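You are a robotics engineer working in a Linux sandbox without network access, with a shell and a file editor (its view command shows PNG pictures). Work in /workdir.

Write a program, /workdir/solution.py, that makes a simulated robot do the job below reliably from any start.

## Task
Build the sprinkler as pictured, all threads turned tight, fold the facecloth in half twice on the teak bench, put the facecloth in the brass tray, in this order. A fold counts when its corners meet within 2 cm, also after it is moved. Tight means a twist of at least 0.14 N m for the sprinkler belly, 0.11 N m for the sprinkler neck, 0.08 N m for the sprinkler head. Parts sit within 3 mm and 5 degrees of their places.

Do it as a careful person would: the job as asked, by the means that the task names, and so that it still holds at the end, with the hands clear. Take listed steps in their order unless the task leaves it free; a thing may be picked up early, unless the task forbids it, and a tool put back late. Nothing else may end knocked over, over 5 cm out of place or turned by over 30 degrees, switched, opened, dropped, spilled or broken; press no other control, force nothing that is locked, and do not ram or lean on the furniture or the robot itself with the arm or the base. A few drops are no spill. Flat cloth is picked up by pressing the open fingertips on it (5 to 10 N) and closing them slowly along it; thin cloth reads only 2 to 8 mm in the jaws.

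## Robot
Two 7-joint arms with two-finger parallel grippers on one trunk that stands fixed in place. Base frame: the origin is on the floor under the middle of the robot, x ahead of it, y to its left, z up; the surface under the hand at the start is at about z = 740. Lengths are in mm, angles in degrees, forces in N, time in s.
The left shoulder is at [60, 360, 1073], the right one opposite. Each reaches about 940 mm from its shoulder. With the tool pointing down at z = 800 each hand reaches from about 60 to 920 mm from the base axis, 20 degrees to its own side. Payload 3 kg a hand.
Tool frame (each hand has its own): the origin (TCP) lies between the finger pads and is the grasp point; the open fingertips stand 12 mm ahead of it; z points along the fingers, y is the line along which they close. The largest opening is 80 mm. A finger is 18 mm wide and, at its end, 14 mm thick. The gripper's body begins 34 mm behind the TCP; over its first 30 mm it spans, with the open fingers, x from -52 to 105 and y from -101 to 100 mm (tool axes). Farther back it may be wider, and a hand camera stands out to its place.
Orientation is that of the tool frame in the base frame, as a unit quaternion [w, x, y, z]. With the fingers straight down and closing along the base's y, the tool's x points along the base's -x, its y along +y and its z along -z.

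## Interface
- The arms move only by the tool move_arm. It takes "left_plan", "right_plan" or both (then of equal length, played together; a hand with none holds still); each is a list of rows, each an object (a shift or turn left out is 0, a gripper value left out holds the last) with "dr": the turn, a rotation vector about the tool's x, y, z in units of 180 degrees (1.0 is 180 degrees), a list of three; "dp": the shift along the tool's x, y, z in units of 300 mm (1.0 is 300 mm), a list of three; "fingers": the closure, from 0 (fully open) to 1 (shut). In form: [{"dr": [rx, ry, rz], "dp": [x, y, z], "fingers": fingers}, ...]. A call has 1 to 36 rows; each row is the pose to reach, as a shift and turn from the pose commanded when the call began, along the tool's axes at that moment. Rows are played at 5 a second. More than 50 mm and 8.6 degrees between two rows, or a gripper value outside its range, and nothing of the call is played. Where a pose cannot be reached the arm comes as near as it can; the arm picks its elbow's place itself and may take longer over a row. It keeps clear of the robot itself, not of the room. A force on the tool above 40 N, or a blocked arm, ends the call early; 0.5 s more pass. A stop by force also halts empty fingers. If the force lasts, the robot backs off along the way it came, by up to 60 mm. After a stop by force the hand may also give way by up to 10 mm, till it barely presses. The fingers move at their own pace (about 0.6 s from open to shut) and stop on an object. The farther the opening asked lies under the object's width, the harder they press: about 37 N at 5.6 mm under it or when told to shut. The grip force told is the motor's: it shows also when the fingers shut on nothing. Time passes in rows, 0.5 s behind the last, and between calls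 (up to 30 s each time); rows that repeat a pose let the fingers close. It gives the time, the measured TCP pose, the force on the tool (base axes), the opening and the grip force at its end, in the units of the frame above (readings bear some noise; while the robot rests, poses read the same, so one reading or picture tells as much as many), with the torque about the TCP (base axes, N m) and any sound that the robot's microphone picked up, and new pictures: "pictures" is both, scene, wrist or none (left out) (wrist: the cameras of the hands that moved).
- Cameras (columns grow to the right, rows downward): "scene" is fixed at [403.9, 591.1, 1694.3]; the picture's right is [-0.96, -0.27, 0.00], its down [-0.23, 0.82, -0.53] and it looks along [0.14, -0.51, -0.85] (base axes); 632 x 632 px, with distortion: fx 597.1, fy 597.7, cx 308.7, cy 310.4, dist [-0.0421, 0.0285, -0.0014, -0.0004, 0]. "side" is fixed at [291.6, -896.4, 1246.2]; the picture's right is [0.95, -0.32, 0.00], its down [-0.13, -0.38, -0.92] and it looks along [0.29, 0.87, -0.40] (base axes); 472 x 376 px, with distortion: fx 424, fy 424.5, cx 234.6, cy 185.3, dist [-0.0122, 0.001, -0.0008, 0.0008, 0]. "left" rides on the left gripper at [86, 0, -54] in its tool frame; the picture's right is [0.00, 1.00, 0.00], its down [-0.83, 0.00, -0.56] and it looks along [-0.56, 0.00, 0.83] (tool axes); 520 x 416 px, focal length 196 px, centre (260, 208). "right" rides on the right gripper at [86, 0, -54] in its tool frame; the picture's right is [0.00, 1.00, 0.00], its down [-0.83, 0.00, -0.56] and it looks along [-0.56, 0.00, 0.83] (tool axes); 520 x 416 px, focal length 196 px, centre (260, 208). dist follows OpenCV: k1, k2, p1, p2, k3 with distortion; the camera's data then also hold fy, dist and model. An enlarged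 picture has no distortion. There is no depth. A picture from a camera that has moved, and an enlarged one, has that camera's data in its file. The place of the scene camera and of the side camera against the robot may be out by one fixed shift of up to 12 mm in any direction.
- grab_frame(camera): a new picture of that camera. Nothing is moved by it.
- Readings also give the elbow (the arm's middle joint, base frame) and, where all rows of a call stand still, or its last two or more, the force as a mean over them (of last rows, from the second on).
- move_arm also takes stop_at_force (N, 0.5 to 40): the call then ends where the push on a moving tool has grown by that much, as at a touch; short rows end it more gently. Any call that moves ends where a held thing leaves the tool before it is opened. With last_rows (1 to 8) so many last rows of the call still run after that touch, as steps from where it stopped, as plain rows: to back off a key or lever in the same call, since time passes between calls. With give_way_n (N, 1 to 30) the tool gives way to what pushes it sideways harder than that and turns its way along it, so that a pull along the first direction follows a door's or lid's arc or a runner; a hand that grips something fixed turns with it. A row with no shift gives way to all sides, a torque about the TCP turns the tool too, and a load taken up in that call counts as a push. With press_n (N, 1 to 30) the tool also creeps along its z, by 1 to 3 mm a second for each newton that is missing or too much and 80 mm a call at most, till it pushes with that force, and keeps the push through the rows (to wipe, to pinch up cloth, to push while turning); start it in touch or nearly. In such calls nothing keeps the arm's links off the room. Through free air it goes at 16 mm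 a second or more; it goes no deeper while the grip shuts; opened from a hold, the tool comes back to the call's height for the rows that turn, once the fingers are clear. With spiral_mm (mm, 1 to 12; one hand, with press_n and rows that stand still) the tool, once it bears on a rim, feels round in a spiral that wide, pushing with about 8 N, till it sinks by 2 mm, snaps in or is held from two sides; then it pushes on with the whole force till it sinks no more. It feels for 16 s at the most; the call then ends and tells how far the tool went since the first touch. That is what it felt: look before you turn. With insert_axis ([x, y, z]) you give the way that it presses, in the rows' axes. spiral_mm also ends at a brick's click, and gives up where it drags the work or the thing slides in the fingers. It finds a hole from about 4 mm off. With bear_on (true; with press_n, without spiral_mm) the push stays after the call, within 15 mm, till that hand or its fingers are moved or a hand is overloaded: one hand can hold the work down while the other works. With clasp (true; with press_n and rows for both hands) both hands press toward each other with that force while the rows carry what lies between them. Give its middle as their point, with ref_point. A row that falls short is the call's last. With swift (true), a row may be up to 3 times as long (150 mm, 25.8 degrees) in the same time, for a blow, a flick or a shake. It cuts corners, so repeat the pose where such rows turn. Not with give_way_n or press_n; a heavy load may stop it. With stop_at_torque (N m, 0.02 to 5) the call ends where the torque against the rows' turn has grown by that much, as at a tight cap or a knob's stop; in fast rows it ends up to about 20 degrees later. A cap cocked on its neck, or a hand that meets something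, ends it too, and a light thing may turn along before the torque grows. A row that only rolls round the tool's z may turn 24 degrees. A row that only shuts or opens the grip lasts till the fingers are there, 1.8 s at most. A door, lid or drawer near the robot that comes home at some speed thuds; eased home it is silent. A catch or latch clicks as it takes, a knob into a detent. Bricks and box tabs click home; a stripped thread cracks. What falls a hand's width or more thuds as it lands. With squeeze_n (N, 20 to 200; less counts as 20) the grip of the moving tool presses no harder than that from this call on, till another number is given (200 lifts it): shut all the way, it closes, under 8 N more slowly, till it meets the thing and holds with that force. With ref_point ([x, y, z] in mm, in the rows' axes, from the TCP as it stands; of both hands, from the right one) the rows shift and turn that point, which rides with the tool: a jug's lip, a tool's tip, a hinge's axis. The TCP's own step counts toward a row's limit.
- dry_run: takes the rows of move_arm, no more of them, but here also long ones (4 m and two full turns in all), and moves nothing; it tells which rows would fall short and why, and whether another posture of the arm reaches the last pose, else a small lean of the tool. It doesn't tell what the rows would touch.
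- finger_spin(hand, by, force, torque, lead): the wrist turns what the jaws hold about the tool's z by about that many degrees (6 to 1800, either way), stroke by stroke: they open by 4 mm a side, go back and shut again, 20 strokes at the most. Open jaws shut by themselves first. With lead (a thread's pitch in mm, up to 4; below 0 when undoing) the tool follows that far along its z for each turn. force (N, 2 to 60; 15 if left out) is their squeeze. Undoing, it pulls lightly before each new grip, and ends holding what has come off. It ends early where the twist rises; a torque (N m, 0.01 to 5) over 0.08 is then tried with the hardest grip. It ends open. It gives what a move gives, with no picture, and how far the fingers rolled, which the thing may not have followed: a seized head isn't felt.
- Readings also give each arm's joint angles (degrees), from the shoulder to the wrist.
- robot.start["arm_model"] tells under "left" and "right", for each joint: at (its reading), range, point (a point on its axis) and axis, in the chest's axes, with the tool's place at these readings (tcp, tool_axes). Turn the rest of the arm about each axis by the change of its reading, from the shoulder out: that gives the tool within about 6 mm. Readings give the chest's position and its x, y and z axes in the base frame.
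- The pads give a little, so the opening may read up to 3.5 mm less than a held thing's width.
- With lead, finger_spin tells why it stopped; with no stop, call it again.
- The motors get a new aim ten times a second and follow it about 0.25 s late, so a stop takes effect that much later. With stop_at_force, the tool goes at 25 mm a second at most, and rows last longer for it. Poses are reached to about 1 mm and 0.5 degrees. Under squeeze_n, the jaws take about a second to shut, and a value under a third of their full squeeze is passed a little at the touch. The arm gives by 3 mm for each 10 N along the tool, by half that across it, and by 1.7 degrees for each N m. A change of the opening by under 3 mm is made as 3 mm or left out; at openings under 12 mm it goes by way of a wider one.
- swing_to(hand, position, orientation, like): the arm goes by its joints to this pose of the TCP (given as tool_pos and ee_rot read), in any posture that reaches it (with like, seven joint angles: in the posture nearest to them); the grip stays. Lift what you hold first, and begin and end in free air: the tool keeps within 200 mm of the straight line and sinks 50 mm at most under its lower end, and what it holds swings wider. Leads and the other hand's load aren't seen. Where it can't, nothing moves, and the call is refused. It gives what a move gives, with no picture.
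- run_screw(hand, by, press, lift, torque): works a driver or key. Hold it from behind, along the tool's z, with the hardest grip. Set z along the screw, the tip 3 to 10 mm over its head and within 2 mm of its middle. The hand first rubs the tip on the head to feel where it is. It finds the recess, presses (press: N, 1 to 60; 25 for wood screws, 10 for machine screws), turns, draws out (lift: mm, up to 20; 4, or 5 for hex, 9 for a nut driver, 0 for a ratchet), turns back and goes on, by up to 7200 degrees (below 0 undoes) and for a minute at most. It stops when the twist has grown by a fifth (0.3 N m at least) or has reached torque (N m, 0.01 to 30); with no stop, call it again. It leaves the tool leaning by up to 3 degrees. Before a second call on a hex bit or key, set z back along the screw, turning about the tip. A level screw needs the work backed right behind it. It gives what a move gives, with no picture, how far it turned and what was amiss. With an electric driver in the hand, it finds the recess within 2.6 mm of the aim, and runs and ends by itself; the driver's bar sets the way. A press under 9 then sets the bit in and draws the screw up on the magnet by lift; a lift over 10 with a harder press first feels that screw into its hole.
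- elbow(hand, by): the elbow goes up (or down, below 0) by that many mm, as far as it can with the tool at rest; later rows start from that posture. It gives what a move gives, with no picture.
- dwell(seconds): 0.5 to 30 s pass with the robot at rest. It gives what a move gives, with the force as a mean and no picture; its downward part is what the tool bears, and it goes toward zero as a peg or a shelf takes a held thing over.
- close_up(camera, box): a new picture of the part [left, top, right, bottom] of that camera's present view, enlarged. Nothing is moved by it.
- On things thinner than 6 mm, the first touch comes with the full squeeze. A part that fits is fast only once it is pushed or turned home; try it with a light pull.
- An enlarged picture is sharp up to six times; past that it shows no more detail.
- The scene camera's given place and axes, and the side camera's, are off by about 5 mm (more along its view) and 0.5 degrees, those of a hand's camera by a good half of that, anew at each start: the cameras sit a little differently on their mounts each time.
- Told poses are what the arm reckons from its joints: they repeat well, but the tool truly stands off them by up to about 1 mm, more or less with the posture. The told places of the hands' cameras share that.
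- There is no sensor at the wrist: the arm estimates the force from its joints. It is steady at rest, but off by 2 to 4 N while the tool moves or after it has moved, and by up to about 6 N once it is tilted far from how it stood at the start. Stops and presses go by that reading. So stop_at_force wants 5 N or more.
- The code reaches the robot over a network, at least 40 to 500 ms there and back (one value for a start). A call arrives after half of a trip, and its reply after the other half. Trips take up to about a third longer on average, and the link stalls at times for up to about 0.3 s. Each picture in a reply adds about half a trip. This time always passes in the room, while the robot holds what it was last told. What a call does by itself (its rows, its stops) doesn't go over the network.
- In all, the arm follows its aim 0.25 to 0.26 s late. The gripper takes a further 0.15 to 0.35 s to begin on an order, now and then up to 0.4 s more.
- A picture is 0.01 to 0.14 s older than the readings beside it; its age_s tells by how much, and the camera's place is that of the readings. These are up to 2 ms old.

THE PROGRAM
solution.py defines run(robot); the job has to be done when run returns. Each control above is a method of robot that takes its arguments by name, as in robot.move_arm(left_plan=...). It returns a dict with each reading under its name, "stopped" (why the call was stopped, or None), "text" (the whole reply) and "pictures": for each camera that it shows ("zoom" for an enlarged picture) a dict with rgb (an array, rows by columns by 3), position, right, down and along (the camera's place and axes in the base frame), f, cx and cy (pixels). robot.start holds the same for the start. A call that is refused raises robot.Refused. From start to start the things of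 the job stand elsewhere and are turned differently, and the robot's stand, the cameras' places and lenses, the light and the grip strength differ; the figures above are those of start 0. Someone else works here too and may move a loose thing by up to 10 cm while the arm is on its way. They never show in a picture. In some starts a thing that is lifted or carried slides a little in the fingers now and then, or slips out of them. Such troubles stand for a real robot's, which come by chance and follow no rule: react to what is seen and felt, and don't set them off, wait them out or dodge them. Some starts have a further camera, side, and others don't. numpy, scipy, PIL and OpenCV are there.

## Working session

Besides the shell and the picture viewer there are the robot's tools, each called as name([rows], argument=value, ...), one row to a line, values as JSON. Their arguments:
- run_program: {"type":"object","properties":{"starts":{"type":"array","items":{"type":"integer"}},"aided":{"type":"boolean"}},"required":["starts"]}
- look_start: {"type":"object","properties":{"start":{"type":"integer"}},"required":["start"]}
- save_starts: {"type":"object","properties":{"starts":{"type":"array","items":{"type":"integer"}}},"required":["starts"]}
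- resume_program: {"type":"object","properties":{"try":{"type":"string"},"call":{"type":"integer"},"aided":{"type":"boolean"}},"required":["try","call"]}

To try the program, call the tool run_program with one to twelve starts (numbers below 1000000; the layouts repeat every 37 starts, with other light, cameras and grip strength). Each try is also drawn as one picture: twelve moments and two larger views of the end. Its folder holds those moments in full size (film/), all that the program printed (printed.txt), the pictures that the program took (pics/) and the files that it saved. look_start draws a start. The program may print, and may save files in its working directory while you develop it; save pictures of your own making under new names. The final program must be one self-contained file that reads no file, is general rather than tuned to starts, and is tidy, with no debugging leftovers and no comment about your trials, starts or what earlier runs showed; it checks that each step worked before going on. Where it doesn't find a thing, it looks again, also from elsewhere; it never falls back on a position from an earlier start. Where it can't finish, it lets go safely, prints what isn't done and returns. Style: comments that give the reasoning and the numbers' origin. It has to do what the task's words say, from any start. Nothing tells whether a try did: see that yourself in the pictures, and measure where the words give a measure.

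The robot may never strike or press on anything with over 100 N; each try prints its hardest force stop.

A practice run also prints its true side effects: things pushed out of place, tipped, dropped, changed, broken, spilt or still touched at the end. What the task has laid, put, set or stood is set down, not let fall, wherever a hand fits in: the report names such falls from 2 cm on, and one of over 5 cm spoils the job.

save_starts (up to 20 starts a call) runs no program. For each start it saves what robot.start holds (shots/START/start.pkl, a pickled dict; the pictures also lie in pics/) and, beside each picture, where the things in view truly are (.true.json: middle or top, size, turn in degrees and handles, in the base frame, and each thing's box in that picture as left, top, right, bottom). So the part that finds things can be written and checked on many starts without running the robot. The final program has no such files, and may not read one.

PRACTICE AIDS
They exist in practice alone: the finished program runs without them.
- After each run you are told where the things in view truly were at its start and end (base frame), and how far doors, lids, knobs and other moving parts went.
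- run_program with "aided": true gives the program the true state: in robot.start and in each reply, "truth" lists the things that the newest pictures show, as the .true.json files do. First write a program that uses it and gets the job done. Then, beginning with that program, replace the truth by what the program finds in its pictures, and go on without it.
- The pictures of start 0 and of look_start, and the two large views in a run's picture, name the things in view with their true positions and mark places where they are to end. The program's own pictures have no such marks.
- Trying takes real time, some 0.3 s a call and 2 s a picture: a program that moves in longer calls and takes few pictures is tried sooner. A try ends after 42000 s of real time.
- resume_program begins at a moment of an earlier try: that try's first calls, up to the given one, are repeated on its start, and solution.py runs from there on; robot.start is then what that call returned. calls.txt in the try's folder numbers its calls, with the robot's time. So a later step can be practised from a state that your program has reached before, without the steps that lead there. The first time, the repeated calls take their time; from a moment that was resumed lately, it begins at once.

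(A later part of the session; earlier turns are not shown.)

```bash
cd /workdir && cat src/30_shapes.py src/35_fit.py src/40_bench.py
```

```text
# ---------------------------------------------------------------- the sprinkler's parts
class Shape:
    """A turned part, by its half section: (height, radius) from the bottom round to the top."""

    def __init__(self, name, section, rests):
        self.name, self.rests = name, rests
        self.section = np.array(section, float)
        self.height, self.radius = self.section.max(0)
        self.section[:, 0] -= self.height / 2
        self.reach = norm(self.section).max()
        self.solid = np.zeros((int(self.radius * 4) + 3, int(self.height * 4) + 5), np.uint8)
        cv2.fillPoly(self.solid, [self.cells(self.section).round().astype(np.int32)], 1)
        self.solid = cv2.erode(self.solid, np.ones((3, 3), np.uint8))
        self.prepare_edges(spacing=self.reach / 20)
        levels = np.linspace(1.5, self.height - 1.5, int(self.height / self.reach * 4) + 1)
        widths = [np.flatnonzero(self.solid[:, int(4 * z + 2)]).max() / 4 for z in levels]
        self.lining = np.c_[levels - self.height / 2, np.array(widths) - 1]

    def cells(self, section):
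        return (section + [self.height / 2 + 0.5, 0]) * 4

    def prepare_edges(self, spacing):
        """Points on the flanks, which show as the outline, and on the rims between them."""
        sides = np.diff(self.section, axis=0)
        normals = unit(sides[:, ::-1] * [-1, 1])
        flanks, rims = [], []
        for start, side, normal in zip(self.section, sides, normals):
            if normal[1] > 0.1:
                count = int(norm(side) / spacing) + 1
                flanks += [[*(start + side * (k + 0.5) / count), *normal] for k in range(count)]
        for corner, before, after in zip(self.section[1:], normals, normals[1:]):
            if before[0] * after[1] < before[1] * after[0]:  # an outer corner
                angles = np.linspace(0, 2 * np.pi, int(2 * np.pi * corner[1] / spacing), False)
                rims += [[*corner, angle, *before, *after] for angle in angles]
        self.flanks, self.rims = np.array(flanks), np.array(rims)

    def edges(self, across, up):
        """Points and directions of the edges that an eye at (across, 0, up) of the part sees."""
        z, r, normal_z, normal_r = self.flanks.T
        cosine = (r - normal_z * (up - z) / normal_r) / max(across, 1e-6)
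        z, r, normal_z, normal_r = np.tile(self.flanks[np.abs(cosine) < 1], (2, 1)).T
        angle = np.outer([-1, 1], np.arccos(cosine[np.abs(cosine) < 1])).ravel()
        points = [np.c_[r * np.cos(angle), r * np.sin(angle), z]]
        ways = [np.c_[-normal_z * np.cos(angle), -normal_z * np.sin(angle), normal_r]]

        z, r, angle = self.rims[:, :3].T
        sight = np.c_[up - z, across * np.cos(angle) - r]
        before, after = self.rims[:, 3:5], self.rims[:, 5:]
        seen = ((sight * before).sum(1) > 0).astype(int) + ((sight * after).sum(1) > 0)
        # Between two faces in view, only a corner sharper than 45 degrees shows as an edge.
        edge = (seen == 1) | ((seen == 2) & ((before * after).sum(1) < 0.7))
        points.append(np.c_[r * np.cos(angle), r * np.sin(angle), z][edge])
        ways.append(np.c_[-np.sin(angle), np.cos(angle), 0 * z][edge])

        points, ways = np.vstack(points), np.vstack(ways)
        toward = unit([across, 0, up] - points)[:, None]
        probes = points[:, None] + toward * np.geomspace(0.8, 2 * self.reach, 24)[:, None]
        section = np.stack([probes[..., 2], np.hypot(probes[..., 0], probes[..., 1])], -1)
        clear = ~sample(self.solid, self.cells(section)).any(1)
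        return points[clear], ways[clear]

    def centre_height(self, axis):
        """How far the middle is above a level surface that the part rests on."""
        return (self.section @ [-axis[2], np.hypot(axis[0], axis[1])]).max()


class Part:
    """A shape at its middle, with the unit vector from its bottom to its top."""

    def __init__(self, shape, centre, axis=UP):
        self.shape, self.centre, self.axis = shape, np.array(centre, float), unit(np.array(axis))

    @property
    def tilt(self):
        return np.degrees(np.arccos(np.clip(self.axis[2], -1, 1)))

    def at(self, height):
        """The point on the axis at this height over the part's own bottom."""
        return self.centre + self.axis * (height - self.shape.height / 2)

    def frame(self, toward):
        across = unit(np.cross(self.axis, toward + [1e-4, 2e-4, 3e-4]))
        return np.array([np.cross(across, self.axis), across, self.axis])

    def rings(self, section=None, count=24):
        z, r = (self.shape.section if section is None else section).T[..., None]
        angle = np.linspace(0, 2 * np.pi, count, False)
        local = np.stack(np.broadcast_arrays(r * np.cos(angle), r * np.sin(angle), z), -1)
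        return self.centre + local @ self.frame(UP)

    def surface(self):
        section = self.shape.section
        return self.rings(np.vstack([np.linspace(a, b, int(norm(b - a) / 5) + 1, False)
                                     for a, b in zip(section, section[1:])])).reshape(-1, 3)

    def envelope(self, margin):
        """Points all round the part, a margin away from it."""
        rings = self.rings(count=8).reshape(-1, 1, 3)
        return (rings + margin * np.vstack([np.eye(3), -np.eye(3)])).reshape(-1, 3)

    def carried(self, start, end):
        """The part after the hand that holds it has gone from one pose to another."""
        turn = axes_of(end) @ axes_of(start).T
        return Part(self.shape, end[:3] + turn @ (self.centre - start[:3]), turn @ self.axis)

    def skin(self):
        """Points spread just under the outer surface."""
        return self.rings(self.shape.lining, 8).reshape(-1, 3)

    def edges(self, eye):
        frame = self.frame(eye - self.centre)
        across, _, up = frame @ (eye - self.centre)
        points, ways = self.shape.edges(across, up)
        return self.centre + points @ frame, ways @ frame

    def paint(self, canvas, project):
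        rings = project(self.rings())
        for pair in zip(rings, rings[1:]):
            hull = cv2.convexHull((np.vstack(pair) * 16).astype(np.int32))
            cv2.fillConvexPoly(canvas, hull, 1, shift=4)
        return canvas


# Sections measured from pictures. "rests" are the tilts at which a part can come to lie,
# on the flat or against the board's edge.
FOOT = Shape('foot', [
    (0, 0), (0, 35), (3.8, 35.7), (9.2, 22.1), (16.8, 10.8), (22.1, 10.4), (27.5, 14.2), (30.2, 15),
    (30.2, 3.9), (37, 3.9), (38, 2.9), (38, 0)], rests=[0])
BELLY = Shape('belly', [
    (9, 0), (9, 4.3), (0, 5.4), (0, 17), (3.7, 16.5), (14.5, 25.2), (23.5, 29), (37.3, 28.3),
    (47.6, 22), (56.3, 10.5), (62, 10), (72, 9.5), (72, 7.2), (55, 7.2), (55, 0)],
    rests=[0, 70, 99, 125])
THIMBLE = Shape('thimble', [
    (0, 0), (0, 5.4), (0.8, 6.5), (14, 6.5), (14, 9.9), (16, 9.9), (16, 7), (24, 6.6), (24, 0)],
    rests=[0, 76, 110, 180])
NECK = Shape('neck', [
    (22, 0), (22, 10.3), (0, 11.5), (0, 15.8), (12, 15.7), (22.2, 11.4), (58.1, 5.8), (60.4, 10.3),
    (63, 10.3), (63, 6), (100, 6), (100, 4.2), (108, 4.1), (108, 0)], rests=[0, 94])
COLLAR = Shape('collar', [
    (3, 7), (0, 7), (0, 14.6), (10, 14.3), (10, 12.5), (3, 11), (3, 7)],
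    rests=[0, 33, 90, 147, 180])
HEAD = Shape('head', [
    (9, 0), (9, 4.3), (0, 4.7), (0, 9.5), (6.9, 9.3), (13, 13.3), (21.3, 12.4), (26, 8), (26, 0)],
    rests=[0, 75, 94, 134, 180])

# The leaflet's steps. A seat is the height of the part's bottom over the foot's. The top grip is
# the TCP's height over the part's bottom, with the part upright in the pads' grooves, and the
# width there; side grips are the heights at which the pads may touch. A thread's twist is the
# task's figure plus 0.03 N m for the error of the reading. The head's passes through all three
# threads, so it is raised to the belly's figure plus twice that error.
Thread = namedtuple('Thread', 'pitch turns twist')


class Step(namedtuple('Step', 'shape seat top_grip side_grips thread')):
    @property
    def run(self):
        """How far over its seat the part stands before it is turned in."""
        return self.thread.pitch * self.thread.turns if self.thread else 0.0


STEPS = [
    Step(BELLY, 30, (70, 19), [31], Thread(1.5, 2.8, 0.17)),
    Step(THIMBLE, 88, (29, 13), [15], None),
    Step(NECK, 92, (78, 12), [80, 36], Thread(2.0, 3.0, 0.14)),
    Step(COLLAR, 155, (14, 29), [5, 7.5], None),
    Step(HEAD, 192, (16, 26), [13, 18], Thread(1.0, 2.4, 0.20)),
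]


def stacked(steps):
    """The shape of the foot with these steps built on it."""
    canvas = np.zeros((400, 2300), np.uint8)  # ten cells to the mm
    for shape, seat in [(FOOT, 0)] + [(step.shape, step.seat) for step in steps]:
        cells = (shape.section + [seat + shape.height / 2, 0]) * 10
        cv2.fillPoly(canvas, [cells.round().astype(np.int32)], 1)
    canvas = ndimage.binary_closing(np.pad(canvas, 20), iterations=12)[20:, 20:]  # the threads' play
    contours, _ = cv2.findContours(np.uint8(canvas), cv2.RETR_EXTERNAL, cv2.CHAIN_APPROX_NONE)
    outline = max(contours, key=len)[:, 0]  # from the corner at (0, 0), outward first
    top = np.flatnonzero(outline[:, 1] == 0)[1]
    return Shape('foot', cv2.approxPolyDP(outline[:top + 1], 2, False)[:, 0] / 10, rests=[0])


STACKS = [stacked(STEPS[:count]) for count in range(len(STEPS) + 1)]


def stack_at(point, count):
    """The foot with so many parts on it, standing on the board."""
    return Part(STACKS[count], at_height(point, BOARD_TOP + STACKS[count].height / 2))


def match_edges(view, part, window):
    """Looks for the picture's edge up to `window` mm either side of each edge of the part.

    Returns the model's points, their normals in the picture, the pixels where the edges were
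    found, and how clear each was, from 0 to 1.
    """
    points, ways = part.edges(view.place)
    pixels = view.project(points)
    along = unit(view.project(points + 0.1 * ways) - pixels)
    normals = along[:, ::-1] * [1, -1]
    span = max(window * view.scale(part.centre), 1.5)
    offsets = np.linspace(-span, span, 13)
    spots = pixels[:, None] + offsets[:, None] * normals[:, None]
    pitch = max(span / 6, 1.0)

    def change(way):
        step = pitch * way[:, None]
        return norm(sample(view.lab, spots + step) - sample(view.lab, spots - step))

    # An edge that runs the wrong way is another thing's edge.
    strength = np.maximum(change(normals) - change(along), 0)
    strength = strength / (strength + 5) * view.shows(spots)
    best = (strength * np.exp(-0.5 * (offsets / span) ** 2))[:, 1:-1].argmax(1) + 1
    before, peak, after = np.take_along_axis(strength, best[:, None] + [-1, 0, 1], 1).T
    nudge = np.clip(0.5 * (after - before) / np.maximum(2 * peak - before - after, 1e-3), -0.5, 0.5)
    found = pixels + (offsets[best] + nudge * span / 6)[:, None] * normals
    shown = view.shows(pixels)
    return points[shown], normals[shown], found[shown], peak[shown]


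def edge_support(views, part):
    """How well the pictures show the part's edges just where they should be, from 0 to 1."""
    peaks = np.concatenate([match_edges(view, part, 0.4)[3] for view in views])
    return peaks.sum() / (len(peaks) + 20)


def align(views, part, free, windows=(4, 3, 2, 1.5, 1, 0.7), mount=None):
    """Moves a part till its edges lie on those in the pictures, by Gauss-Newton steps.

    `free` says how far x, y, z (mm) and the axis (degrees) may be out. With `mount`, the
    camera's mount is corrected too, in place.
    """
    start = part
    # The task puts the hand cameras' errors at about 3 mm and 0.3 degrees.
    spread = np.r_[free[:3], np.radians([free[3]] * 2), [3, 3, 4, 0.005, 0.005, 0.005]] + 1e-6
    count = 5 if mount is None else 11
    for window in windows:
        sideways = part.frame(UP)[:2]
        strayed = np.r_[part.centre - start.centre, sideways @ np.cross(start.axis, part.axis),
                        np.zeros(6) if mount is None else mount]
        # A fit is trusted to about the window's width, since errors along an edge go together.
        matrix = np.diag(window ** 2 / spread ** 2)
        vector = -matrix @ strayed
        for view in views:
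            points, normals, found, clear = match_edges(view, part, window)
            if len(points) < 10:
                continue
            scale = view.scale(part.centre)
            miss = ((found - view.project(points)) * normals).sum(1) / scale
            # The plane through the eye and an edge: moving a point across it moves the edge.
            across = np.c_[normals, -((found - view.centre) * normals).sum(1) / view.f]
            local = (points - view.place) @ view.axes
            across *= (view.f / scale / local[:, 2])[:, None]
            pull = across @ view.axes.T
            slopes = np.c_[pull, np.cross(points - part.centre, pull) @ sideways.T,
                           -across, -np.cross(local, across)]
            weight = clear ** 2 / (1 + (miss / (0.5 * window)) ** 2)
            matrix += slopes.T @ (slopes * weight[:, None])
            vector += slopes.T @ (miss * weight)
        step = np.linalg.solve(matrix[:count, :count], vector[:count])
        turn = Rotation.from_rotvec(step[3:5] @ sideways)
        part = Part(part.shape, part.centre + step[:3], turn.apply(part.axis))
        if mount is not None:
            mount += step[5:]
            for view in views:
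                view.remount(mount)
    return part


# ---------------------------------------------------------------- the bench and what stands on it
# Hues as log(red / green) and log(blue / green). The teak's own is measured in each picture,
# and the others count from it, which takes out the colour of the light.
TEAK_HUE = np.array([0.29, -0.44])
BOARD_HUE = np.array([-0.40, 0.45])
PAPER_HUE = np.array([-0.26, 0.35])
BOARD_TOP, TRAY_FLOOR, TRAY_RIM = BENCH + 10, BENCH + 4, BENCH + 18
BOARD_SIZE, TRAY_SIZE = (300, 220), (280, 210)
BENCH_LENGTH = 1295.0
LEAFLET_WIDTH = 420.0
LEAFLET_SECTION = np.array([(0, 0), (134, 265), (193, 0)], float)  # depth and height of the easel


def likeness(hue, wanted, spread=0.11):
    return np.exp(-0.5 * (norm(hue - wanted) / spread) ** 2)


def commonest(hues, guess):
    """The peak of these hues that lies nearest to a guess."""
    for reach in (0.2, 0.12, 0.08):
        near = hues[norm(hues - guess) < reach]
        guess = np.median(near, axis=0) if len(near) > 50 else guess
    return guess


def tint(view):
    """The picture's hues, counted from the teak's."""
    return view.hue - commonest(view.hue[::4, ::4].reshape(-1, 2), TEAK_HUE)


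class Oblong:
    """A level rectangle."""

    def __init__(self, centre, yaw, size):
        self.centre, self.yaw, self.half = np.array(centre, float), yaw, np.array(size) / 2
        self.axes = np.array([heading(yaw), heading(yaw + 90)])

    def local(self, points):
        return (points - self.centre) @ self.axes.T

    def outside(self, points):
        """How far points lie outside, seen from above; below 0 they are inside."""
        return (np.abs(self.local(points)) - self.half).max(-1)

    def corners(self, margin=0.0):
        signs = np.array([(-1, -1), (1, -1), (1, 1), (-1, 1)])
        return self.centre + signs * (self.half + margin) @ self.axes

    def rim(self, z):
        corners = self.corners()
        points = np.linspace(corners, np.roll(corners, 1, axis=0), 50).reshape(-1, 3)
        return points * [1, 1, 0] + z * UP


class Chart:
    """A level grid; rows run along x and columns along y."""

    def __init__(self, low, high, step):
        self.step = step
        self.x, self.y = (np.arange(low[k], high[k], step) for k in (0, 1))

    def points(self, z):
        return np.stack(np.broadcast_arrays(self.x[:, None], self.y, z), -1)

    def draw(self, views, measure, z):
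        """A measure of the pictures, as the mean over those that show each cell; else 0."""
        total, count = 0.0, 0.0
        for view in views:
            pixels = view.project(self.points(z))
            shown = view.shows(pixels)
            total = total + shown * sample(np.float32(measure(view)), pixels)
            count = count + shown
        return np.float32(total / np.maximum(count, 1))

    def find_oblong(self, views, measure, size, z, yaws):
        """Where the measure is high inside such a rectangle and low round it; and how clearly."""
        drawn = self.draw(views, measure, z)
        reach = self.step * int(np.hypot(*size) / 2 / self.step + 8)
        around = Chart([-reach] * 2, [reach + 1] * 2, self.step).points(0.0)
        best = (None, -1.0)
        for yaw in yaws:
            outside = Oblong((0, 0, 0), yaw, size).outside(around)
            kernel = np.float32(-outside * np.exp(-0.5 * (outside / 6) ** 2))
            score = cv2.filter2D(drawn, -1, kernel / np.abs(kernel).sum(),
                                 borderType=cv2.BORDER_CONSTANT)
            i, j = np.unravel_index(score.argmax(), score.shape)
            if score[i, j] > best[1]:
                best = (Oblong((self.x[i], self.y[j], z), yaw, size), score[i, j])
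        return best


def find_outline(name, views, measure, size, z, beyond=150.0, least=0.3):
    """Finds a rectangular thing anywhere before the robot: first roughly, then to 1.5 mm."""
    rough, _ = Chart((beyond, -500), (1000, 700), 5.0).find_oblong(
        views, measure, size, z, np.arange(-36, 37, 3))
    reach = max(size) / 2 + 70
    fine, clear = Chart(rough.centre - reach, rough.centre + reach, 1.5).find_oblong(
        views, measure, size, z, rough.yaw + np.arange(-3, 3.1, 0.75))
    if clear < least:
        raise Mishap(f'the {name} was not seen')
    return fine


def teak_measure(view):
    return likeness(tint(view), 0)


def find_tray(views):
    def measure(view):
        # The brass shows yellow or, where it mirrors a lamp, white; but never bluish and dim.
        # The cloth is as wide as the tray is long, so it must count neither way.
        hue = tint(view)
        return (1 - 2 * np.maximum(likeness(hue, 0), likeness(hue, BOARD_HUE))) * (pink_measure(view) <= 0)
    return find_outline('tray', views, measure, TRAY_SIZE, TRAY_RIM - 4)


class Layout:
    """Where the bench ends, and where the board, the tray and the leaflet are."""

    def __init__(self, views):
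        def showing(hue):
            return lambda view: likeness(tint(view), hue) - teak_measure(view)

        self.board = find_outline('board', views, showing(BOARD_HUE),
                                  np.array(BOARD_SIZE) - 6, BOARD_TOP)  # less its bare edge
        self.board.half += 3
        self.tray = find_tray(views)
        # The leaflet leans back, so only the strip along its foot lies where the chart puts it.
        self.leaflet = find_outline('leaflet', views, showing(PAPER_HUE), (30, LEAFLET_WIDTH),
                                    BENCH + 5, beyond=self.board.centre[0] + 160, least=0.15)
        # The bench stands square to the robot, with a wall at its left end.
        chart = Chart((150, self.board.centre[1] - 400), (800, self.board.centre[1] + 700), 2.0)
        teak = chart.draw(views, lambda view: 2 * teak_measure(view) - 1, BENCH)
        rise = ndimage.gaussian_filter1d(teak.mean(1), 2, order=1)
        self.front = chart.x[(rise * (chart.x < self.board.centre[0] - 120)).argmax()]
        fall = ndimage.gaussian_filter1d(teak[chart.x > self.front].mean(0), 3, order=1)
        self.wall = chart.y[(fall * (chart.y > self.board.centre[1] + 200)).argmin()]

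    def floor(self, points):
        """The height of the surface under these points."""
        return np.select([self.tray.outside(points) < 0, self.board.outside(points) < 0],
                         [TRAY_RIM, BOARD_TOP], BENCH)

    def solids(self):
        """Points along the edges of the board and the tray, and all over the leaflet."""
        depth, height = np.vstack([np.linspace(a, b, 16) for a, b in
                                   zip(LEAFLET_SECTION, LEAFLET_SECTION[1:])]).T[..., None]
        front = at_height(self.leaflet.centre, BENCH) - self.leaflet.half[0] * self.leaflet.axes[0]
        section = front + depth * self.leaflet.axes[0] + height * UP
        along = np.linspace(-1, 1, 24)[:, None, None] * (LEAFLET_WIDTH / 2 + 8) * self.leaflet.axes[1]
        return np.vstack([self.board.rim(BOARD_TOP), self.tray.rim(TRAY_RIM),
                          (section + along).reshape(-1, 3)])
```

```bash
cd /workdir && cat src/45_search.py src/50_room.py src/55_scout.py
```

```text
# ---------------------------------------------------------------- finding the parts
def oddness(view, layout):
    """1 where a pixel is unlike the board or bench behind it, -1 where like it, 0 where unsure."""
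    pixels = np.dstack(np.meshgrid(*(np.arange(n, dtype=np.float32) for n in view.free.shape[::-1])))
    ground = view.on_level(pixels, BENCH)
    off_board = layout.board.outside(view.on_level(pixels, BOARD_TOP))
    known = ((view.free > 0) & (ground[..., 0] > layout.front + 3) & (ground[..., 1] < layout.wall - 5)
             & (layout.tray.outside(view.on_level(pixels, TRAY_RIM - 8)) > 8)
             & (layout.leaflet.local(ground)[..., 0] < -layout.leaflet.half[0] - 3))
    teak = commonest(view.hue[known & (off_board > 8)][::7], TEAK_HUE)
    board = commonest(view.hue[known & (off_board < -8)][::7], teak + BOARD_HUE)
    # Along the board's edge the ground may be any blend of the two.
    blend = np.clip((view.hue - teak) @ (board - teak) / norm(board - teak) ** 2, 0, 1)
    blend = np.where(np.abs(off_board + 2) < 7, blend, off_board < 0)
    unlike = norm(view.hue - teak - blend[..., None] * (board - teak)) / 0.1
    # Steel mirrors the ground's hue, but it glints, and its brightness changes every way, where
    # the grain and the board's edges run straight along one of the board's axes.
    scale = view.scale(view.on_level(np.array(view.free.shape[::-1]) / 2, BENCH))
    changes = [sample(view.light, view.project(ground + way)) - sample(view.light, view.project(ground - way))
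               for way in layout.board.axes]
    busy = np.minimum(*(cv2.GaussianBlur(np.abs(change), (0, 0), 1.2 * scale) for change in changes))
    coarse = cv2.resize(view.light, None, fx=0.25 / scale, fy=0.25 / scale, interpolation=cv2.INTER_AREA)
    glint = view.light - cv2.resize(ndimage.median_filter(coarse, 13), view.light.shape[::-1])
    unlike = np.hypot(unlike, np.maximum(busy / 0.08, glint / 0.35))
    return np.float32(known * np.tanh(unlike ** 2 - 1))


class Search:
    """Looks for the parts in a set of pictures taken from different sides."""

    def __init__(self, views, layout):
        self.views, self.layout = [copy.copy(view) for view in views], layout
        self.odd = [oddness(view, layout) for view in views]

    def explain(self, part):
        """What a part that was found covers is no sign of another."""
        for view, odd in zip(self.views, self.odd):
            cover = part.paint(np.zeros(odd.shape, np.uint8), view.project)
            rim = int(np.clip(2 * view.scale(part.centre), 1, 20))
            cover = cv2.dilate(cover, np.ones((3, 3), np.uint8), iterations=rim) > 0
            odd[cover], view.free = 0, np.uint8(view.free * ~cover)

    def score(self, points):
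        """The mean oddness where the pictures show these clouds of points."""
        return np.mean([sample(odd, view.project(points)).mean(-1)
                        for view, odd in zip(self.views, self.odd)], axis=0)

    def guesses(self, shape, centre, reach, count):
        """The likeliest places, each with the tilts and headings that the shape could lie at there."""
        chart = Chart(centre - reach, centre + reach, np.clip(shape.reach / 8, 2.5, 4.5))
        spots = np.vstack([chart.points(z).reshape(-1, 3) for z in (BENCH, BOARD_TOP)])
        off_board = self.layout.board.outside(spots)
        spots = spots[np.where(spots[:, 2] == BENCH, off_board > -8, off_board < 8)]
        # Only places whose middle could be inside the part are worth the full trial.
        waist = np.array([[0, 0.7 * shape.lining[:, 1].min()]])
        core = np.maximum(*(self.score(spots[:, None] + Part(shape, UP * z).rings(waist, 8)[0])
                            for z in (shape.height / 2, shape.radius)))
        spots = spots[core >= min(core.max() - 0.2, 0.3 if shape.reach > 30 else -0.1)]
        poses = [[Part(shape, UP * shape.centre_height(axis), axis) for axis in
                  unit(np.sin(tilt) * np.array([heading(a) for a in range(0, 360, 20)])
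                       + np.cos(tilt) * UP)[:18 if np.sin(tilt) > 0.01 else 1]]
                 for tilt in np.radians(shape.rests)]
        scores = [np.array([self.score(spots[:, None] + pose.skin()) for pose in tilted])
                  for tilted in poses]
        # The brass tray throws a wide glow on the bench, whereas a part has plain ground round it.
        around = self.score(spots[:, None] + (shape.reach + 8) * heading(np.arange(0, 360, 20)))
        scores = [table - np.maximum(around + 0.5, 0) / 2 for table in scores]
        best = np.vstack(scores).max(0)
        for _ in range(count):
            place = spots[best.argmax()]
            near = norm((spots - place)[:, :2]) < max(shape.reach / 3, 8)
            for tilted, table in zip(poses, scores):
                for pose, row in zip(tilted, np.where(near, table, -1)):
                    if row.max() > best.max() - 0.2:
                        yield Part(shape, spots[row.argmax()] + pose.centre, pose.axis)
            best[norm((spots - place)[:, :2]) < shape.reach * 1.3] = -1
            if best.max() < 0.1:
                return

    def refine(self, guess):
        """The part fitted from a guess, and how sure the fit is, from 0 to 1."""
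        standing = min(guess.tilt, 180 - guess.tilt) < 0.1
        windows = (7, 5, 4, 3, 2, 1.5, 1, 0.7)[0 if guess.shape.reach > 30 else 2:]
        part = align(self.views, guess, (4, 4, 3, 0.5 if standing else 10), windows)
        filled = max(self.score(part.skin()), 0.05)
        return part, edge_support(self.views, part) * filled ** 0.25

    def neighbours(self, part):
        """A lying part slid, swung and turned end for end: where a fit may have gone astray."""
        along = heading(bearing(part.axis))
        slide = part.shape.reach / 7
        for k in (-2, -1, 1, 2):
            yield Part(part.shape, part.centre + k * slide * along, part.axis)
        for k, swing in itertools.product((-1, 0, 1), (-9, 9, 180)):
            axis = Rotation.from_euler('z', swing, degrees=True).apply(part.axis)
            yield Part(part.shape, part.centre + k * slide * along, axis)

    def find(self, shapes, centre, reach, count=1, known=()):
        """The best fit of any of these shapes within reach of a place, and its sureness."""
        guesses = [guess for shape in shapes for guess in self.guesses(shape, centre, reach, count)]
        best = max(map(self.refine, [*guesses, *known]), key=lambda fit: fit[1])
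        while best[0].tilt > 6:
            better = max(map(self.refine, self.neighbours(best[0])), key=lambda fit: fit[1])
            if better[1] < best[1] + 0.01:
                break
            best = better
        return best


# ---------------------------------------------------------------- keeping clear
SHOULDER = {'left': np.array([60.0, 360.0, 1073.0]), 'right': np.array([60.0, -360.0, 1073.0])}
WRIST_BACK = 207.0  # from the TCP to the wrist's joint, by the arm's model
WOUND_UP, UNWOUND = 95.0, -150.0  # yaws, counted from the arm's heading, short of joint 7's ends


def arm_heading(hand, point):
    return bearing(point[:3] - SHOULDER[hand])


def in_reach(hand, pose):
    """A quick rule, drawn from dry runs, for the poses that an arm takes without changing posture."""
    wrist = backed(pose, WRIST_BACK)[:3]
    return (290 < norm(wrist - SHOULDER[hand]) < 725
            and UNWOUND - 8 < pose[3] - arm_heading(hand, wrist) < WOUND_UP + 8)


def block_gap(pose, opening, points):
    """The least distance from the hand to these points."""
    blocks = hand_blocks(opening)
    local = ((points - pose[:3]) @ axes_of(pose))[:, None]
    local = local[norm(local[:, 0] - [0, 0, -50]) < 165]
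    return norm(np.maximum(np.maximum(blocks[:, 0] - local, local - blocks[:, 1]), 0)).min(initial=40)


def block_corners(pose, opening):
    blocks = hand_blocks(opening)
    corners = blocks[:, list(itertools.product((0, 1), repeat=3)), [0, 1, 2]].reshape(-1, 3)
    return pose[:3] + corners @ axes_of(pose).T


Stance = namedtuple('Stance', 'hand pose joints')
Route = namedtuple('Route', 'ways end')


def stance(arms, hand):
    return Stance(hand, arms.pose(hand), arms.joints(hand))


class Room:
    """The things on the bench, for the hands and the arms to keep clear of."""

    def __init__(self, layout, chains):
        self.layout, self.chains = layout, chains
        self.solids = layout.solids()
        self.parts = {}  # by name; the foot stands for all that is built on it

    def others(self, name):
        return [part for key, part in self.parts.items() if key != name]

    def obstacles(self, but=None):
        return np.vstack([self.solids] + [part.surface() for part in self.others(but)])

    def ball_gap(self, centres, radii, points):
        """The least distance from these balls to the points, the wall and the ground."""
        gaps = [spatial.distance.cdist(centres, points).min(1), self.layout.wall - centres[:, 1],
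                centres[:, 2] - self.layout.floor(centres)]
        return (np.min(gaps, axis=0) - radii).min()

    def gap(self, pose, opening, points, load=None):
        """The hand's least distance to the points and the wall; below 0 if it is too low."""
        corners = block_corners(pose, opening)
        if (corners[:, 2] < self.layout.floor(corners) + 1).any():
            return -1.0
        gaps = [block_gap(pose, opening, points), self.layout.wall - 10 - corners[:, 1].max()]
        if load:
            gaps.append(self.ball_gap(load.centre[None], load.shape.reach, points))
        return min(gaps)

    def lets_in(self, hand, pose, opening, points, margin):
        """Whether the hand can come to this pose both from above and along its fingers."""
        way = [pose, *(backed(pose, d) for d in (20, 45, 70)),
               *(shifted(start, UP * d) for start in (pose, backed(pose, 60)) for d in (30, 70, 120))]
        return all(in_reach(hand, stage) for stage in way[:4]) and all(
            self.gap(stage, opening, points) >= margin for stage in way)

    def trace(self, start, ways, points):
        """The stance after these waypoints, if the joints get there and the links stay clear."""
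        chain = self.chains[start.hand]
        postures = chain.track(start.joints, steps_through([start.pose, *ways], turn=12))
        # An arm that is nearer than 15 mm to something already may at least move away.
        margin = min(15, self.ball_gap(*chain.balls(start.joints), points) - 3)
        if postures and all(self.ball_gap(*chain.balls(q), points) > margin for q in postures[::-1]):
            return Stance(start.hand, ways[-1], postures[-1])
        return None

    def route(self, start, goal, opening, load=None):
        """The lowest way up, across and down to a pose that is clear, or None."""
        points = self.obstacles(load and load.shape.name)

        def crossings():
            for z in start.pose[2] + np.arange(0, 330, 30):
                first, last = at_height(start.pose, z), at_height(goal, max(z, goal[2]))
                upright = [np.r_[pose[:4], 0, 0] for pose in (first, last)]
                for ways in ([first, last], [first, *upright, last]):
                    if all(self.gap(pose, opening, points, load and load.carried(start.pose, pose)) > 18
                           for pose in steps_through(ways, stride=25, turn=12)):
                        yield ways

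        for ways in itertools.islice(crossings(), 5):
            end = self.trace(start, [*ways, goal], points)
            if end:
                return Route(ways, end)
        return None


def straighten(arms, room, hand, beyond=50):
    """Move by move the shoulder's joints wind up against each other; this undoes it in time."""
    if np.abs(arms.joints(hand)[[0, 2]]).max() > beyond:
        # Here the upper arm stands upright, so those joints turn back without moving the hand.
        travel(arms, room, hand, pose_at(SHOULDER[hand] + [530, 0, 20]))
        arms.unwind(hand)
        log('  unwound', arms.joints(hand), arms.pose(hand))


LOOSE_TOP = BOARD_TOP + NECK.height + 30  # under this the TCP may meet a thing that was moved


def travel(arms, room, hand, goal, opening=None, load=None):
    """Takes the hand up, across and down to a pose."""
    widest = max(arms.width(hand), opening or 0)
    route = room.route(stance(arms, hand), goal, widest, load)
    if not route:
        arms.raise_elbow(hand)
        route = room.route(stance(arms, hand), goal, widest, load)
    if not route:
        raise Mishap('there was no clear way')
    first, *ways = route.ways
    if first[2] > arms.pose(hand)[2] + 1:
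        arms.move(hand, first)
    arms.move(hand, *ways, at_height(goal, np.clip(LOOSE_TOP, goal[2], ways[-1][2])), opening=opening)
    if arms.pose(hand)[2] > goal[2] + 2 and arms.feel(hand, goal):
        raise Mishap('something was in the way')


# ---------------------------------------------------------------- looking at the sprinkler
OVER_ALL = 1060.0  # a height at which the hand is clear of the finished sprinkler and the leaflet
OVERVIEW = pose_at((430, 280, 1090), pitch=15)  # shows the bench from the tray to the wall
# From the board's middle: x, y and the pitch at which the fingers hide none of the parts.
SURVEY = ((-15, -140, 15), (-100, 0, 5), (-15, 140, 15), (-60, 280, 10))
# Yaw from the arm's heading, pitch and distance. Seen from opposite sides, a camera's errors
# cancel; to measure those errors takes two distances as well.
STUDY = ((85, -10, 130), (-30, -10, 130), (-145, -10, 130))
CALIBRATION = ((90, 0, 120), (10, 0, 220), (-70, 0, 120), (-145, 0, 190))
SURE = 0.3  # fitted parts score 0.4 to 0.7, and fits to the wrong thing under 0.25


class Scout:
    """Finds the sprinkler's parts with the left hand's camera and keeps the room up to date."""

    def __init__(self, arms, eyes):
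        self.arms, self.eyes = arms, eyes
        self.room = None
        self.calibrated = False

    def survey(self, built, started, attempt):
        """Looks the bench over for the foot, with the parts that are on it, and the loose parts."""
        aside = heading(137 * attempt) * min(25 * attempt, 50)  # each time from other places
        self.arms.rise('left', OVER_ALL)
        self.arms.move('left', shifted(OVERVIEW, aside), opening=WIDE_OPEN)
        self.arms.raise_elbow('left')
        whole = self.eyes.whole('left')
        board = Layout([whole]).board
        # The parts start on the board or just beside it. Later they may be anywhere up to the wall.
        area = Oblong(board.centre + [-20, 90 * bool(attempt), 0], 0, (480, 700) if attempt else (420, 420))
        views = []
        for x, y, pitch in SURVEY[:4 if attempt else 3]:
            spot = np.maximum(board.centre + [x, y, 0] + aside, [350, 0, 1040])
            self.arms.move('left', pose_at(spot, pitch=pitch))
            views.append(self.eyes.closer('left', area.corners(), tiles=2))
        if not self.calibrated:
            self.find_parts([whole, *views], area, [[FOOT]])
            self.calibrate()
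            for view in (whole, *views):
                view.remount(self.eyes.mount['left'])
        loose = [step.shape for step in STEPS[built + started:]]
        # A small shape fits inside a large thing, so the large ones are found first.
        self.find_parts([whole, *views], area, [[STACKS[built + started]]] + [
            [shape] for shape in loose if shape.reach > 30] + [[s for s in loose if s.reach <= 30]])

    def find_parts(self, views, area, groups):
        self.room = Room(Layout(views), self.arms.chain)
        search = Search(views[1:], self.room.layout)
        log('  layout', self.room.layout.front, self.room.layout.wall)
        for shapes in groups:
            while shapes:
                part, sure = search.find(shapes, area.centre, np.r_[area.half + 30, 0], count=3)
                log('  found', part, sure)
                if sure < 0.25:
                    break
                self.room.parts[part.shape.name] = part
                search.explain(part)
                shapes = [shape for shape in shapes if shape is not part.shape]
        if 'foot' not in self.room.parts:
            raise Mishap('the foot was not seen')

    def viewpoint(self, part, yaw, pitch, distance):
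        """The pose nearest to the one asked for that is free and points the fingers at the part."""
        points = self.room.obstacles()
        choices = itertools.product(range(-60, 61, 20), (0, 15, 30, 45), (0, 40, 80, 130, 190))
        for turn, lean, more in sorted(choices, key=lambda c: abs(c[0]) + c[1] + c[2] / 3):
            pose = pose_at(part.centre, arm_heading('left', part.centre) + yaw + turn, pitch + lean)
            pose = backed(pose, distance + more)
            if (in_reach('left', pose) and self.room.gap(pose, WIDE_OPEN, points) > 25
                    and self.room.route(stance(self.arms, 'left'), pose, WIDE_OPEN)):
                return pose
        raise Mishap(f'there was no place to see the {part.shape.name} from')

    def look_round(self, part, looks):
        """Enlarged pictures of a part from several sides."""
        straighten(self.arms, self.room, 'left')
        wound = self.arms.pose('left')[3] - arm_heading('left', part.centre)
        views = []
        for look in looks[::1 if abs(looks[0][0] - wound) < abs(looks[-1][0] - wound) else -1]:
            travel(self.arms, self.room, 'left', self.viewpoint(part, *look), WIDE_OPEN)
            self.arms.raise_elbow('left')
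            views.append(self.eyes.closer('left', part.envelope(18)))
        return views

    def calibrate(self):
        """Measures how the camera sits on the hand, with the foot on the board as the mark."""
        foot = self.room.parts['foot']
        # The other parts are not known yet, so the hand keeps over the tallest.
        views = self.look_round(foot, CALIBRATION)
        mount = np.zeros(6)
        foot = align(views, stack_at(foot.centre, 0), (6, 6, 0, 0), (12, 8, 6, 4, 3, 2, 1.5, 1, 0.7, 0.7), mount)
        log('  mount', mount[:3], np.degrees(mount[3:]), foot, edge_support(views, foot))
        if min(edge_support([view], foot) for view in views) < 0.45:
            raise Mishap('the foot did not stay put while it was looked at')
        self.eyes.mount['left'], self.calibrated = mount, True

    def study(self, name):
        """Looks closely at a loose part and returns it as it now lies."""
        if name not in self.room.parts:
            raise Mishap(f'the {name} was not seen')
        part = self.room.parts[name]
        search = Search(self.look_round(part, STUDY), self.room.layout)
        for other in self.room.others(name):
            search.explain(other)
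        part, sure = search.find([part.shape], part.centre, np.array([18, 18, 0]), known=[part])
        log('  study', part, sure)
        if sure < SURE:
            raise Mishap(f'the {name} was not where it had been')
        self.room.parts[name] = part
        return part

    def locate_stack(self, views, count):
        """The foot with so many parts on it, as these pictures show it."""
        before = stack_at(self.room.parts['foot'].centre, count)
        stack = align(views, before, (8, 8, 0.5, 0), windows=(12, 9, 6, 4, 3, 2, 1.5, 1, 0.7))
        log('  stack', stack, stack.centre - before.centre, [edge_support([v], stack) for v in views])
        if min(edge_support([view], stack) for view in views) < 0.3:
            raise Mishap('the foot was not where it had been')
        return stack

    def inspect(self, built):
        """Looks at the next step's seat. Returns its part, or None if that is not there."""
        step = STEPS[built]
        whole = stack_at(self.room.parts['foot'].centre, built + 1)
        views = self.look_round(whole, STUDY)
        stack = self.locate_stack(views, built)
        self.room.parts['foot'] = stack_at(stack.centre, built + 1)
        seated = stack.at(step.seat + step.shape.height / 2)
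        fits = [align(views, Part(step.shape, seated + UP * rise), (1, 1, 2, 3), windows=(3, 2, 1.5, 1, 0.7))
                for rise in (0, 4, 8)]
        part = max(fits, key=lambda fit: edge_support(views, fit))
        log('  inspect', part, edge_support(views, part), part.centre - seated)
        return part if edge_support(views, part) > 0.3 else None
```

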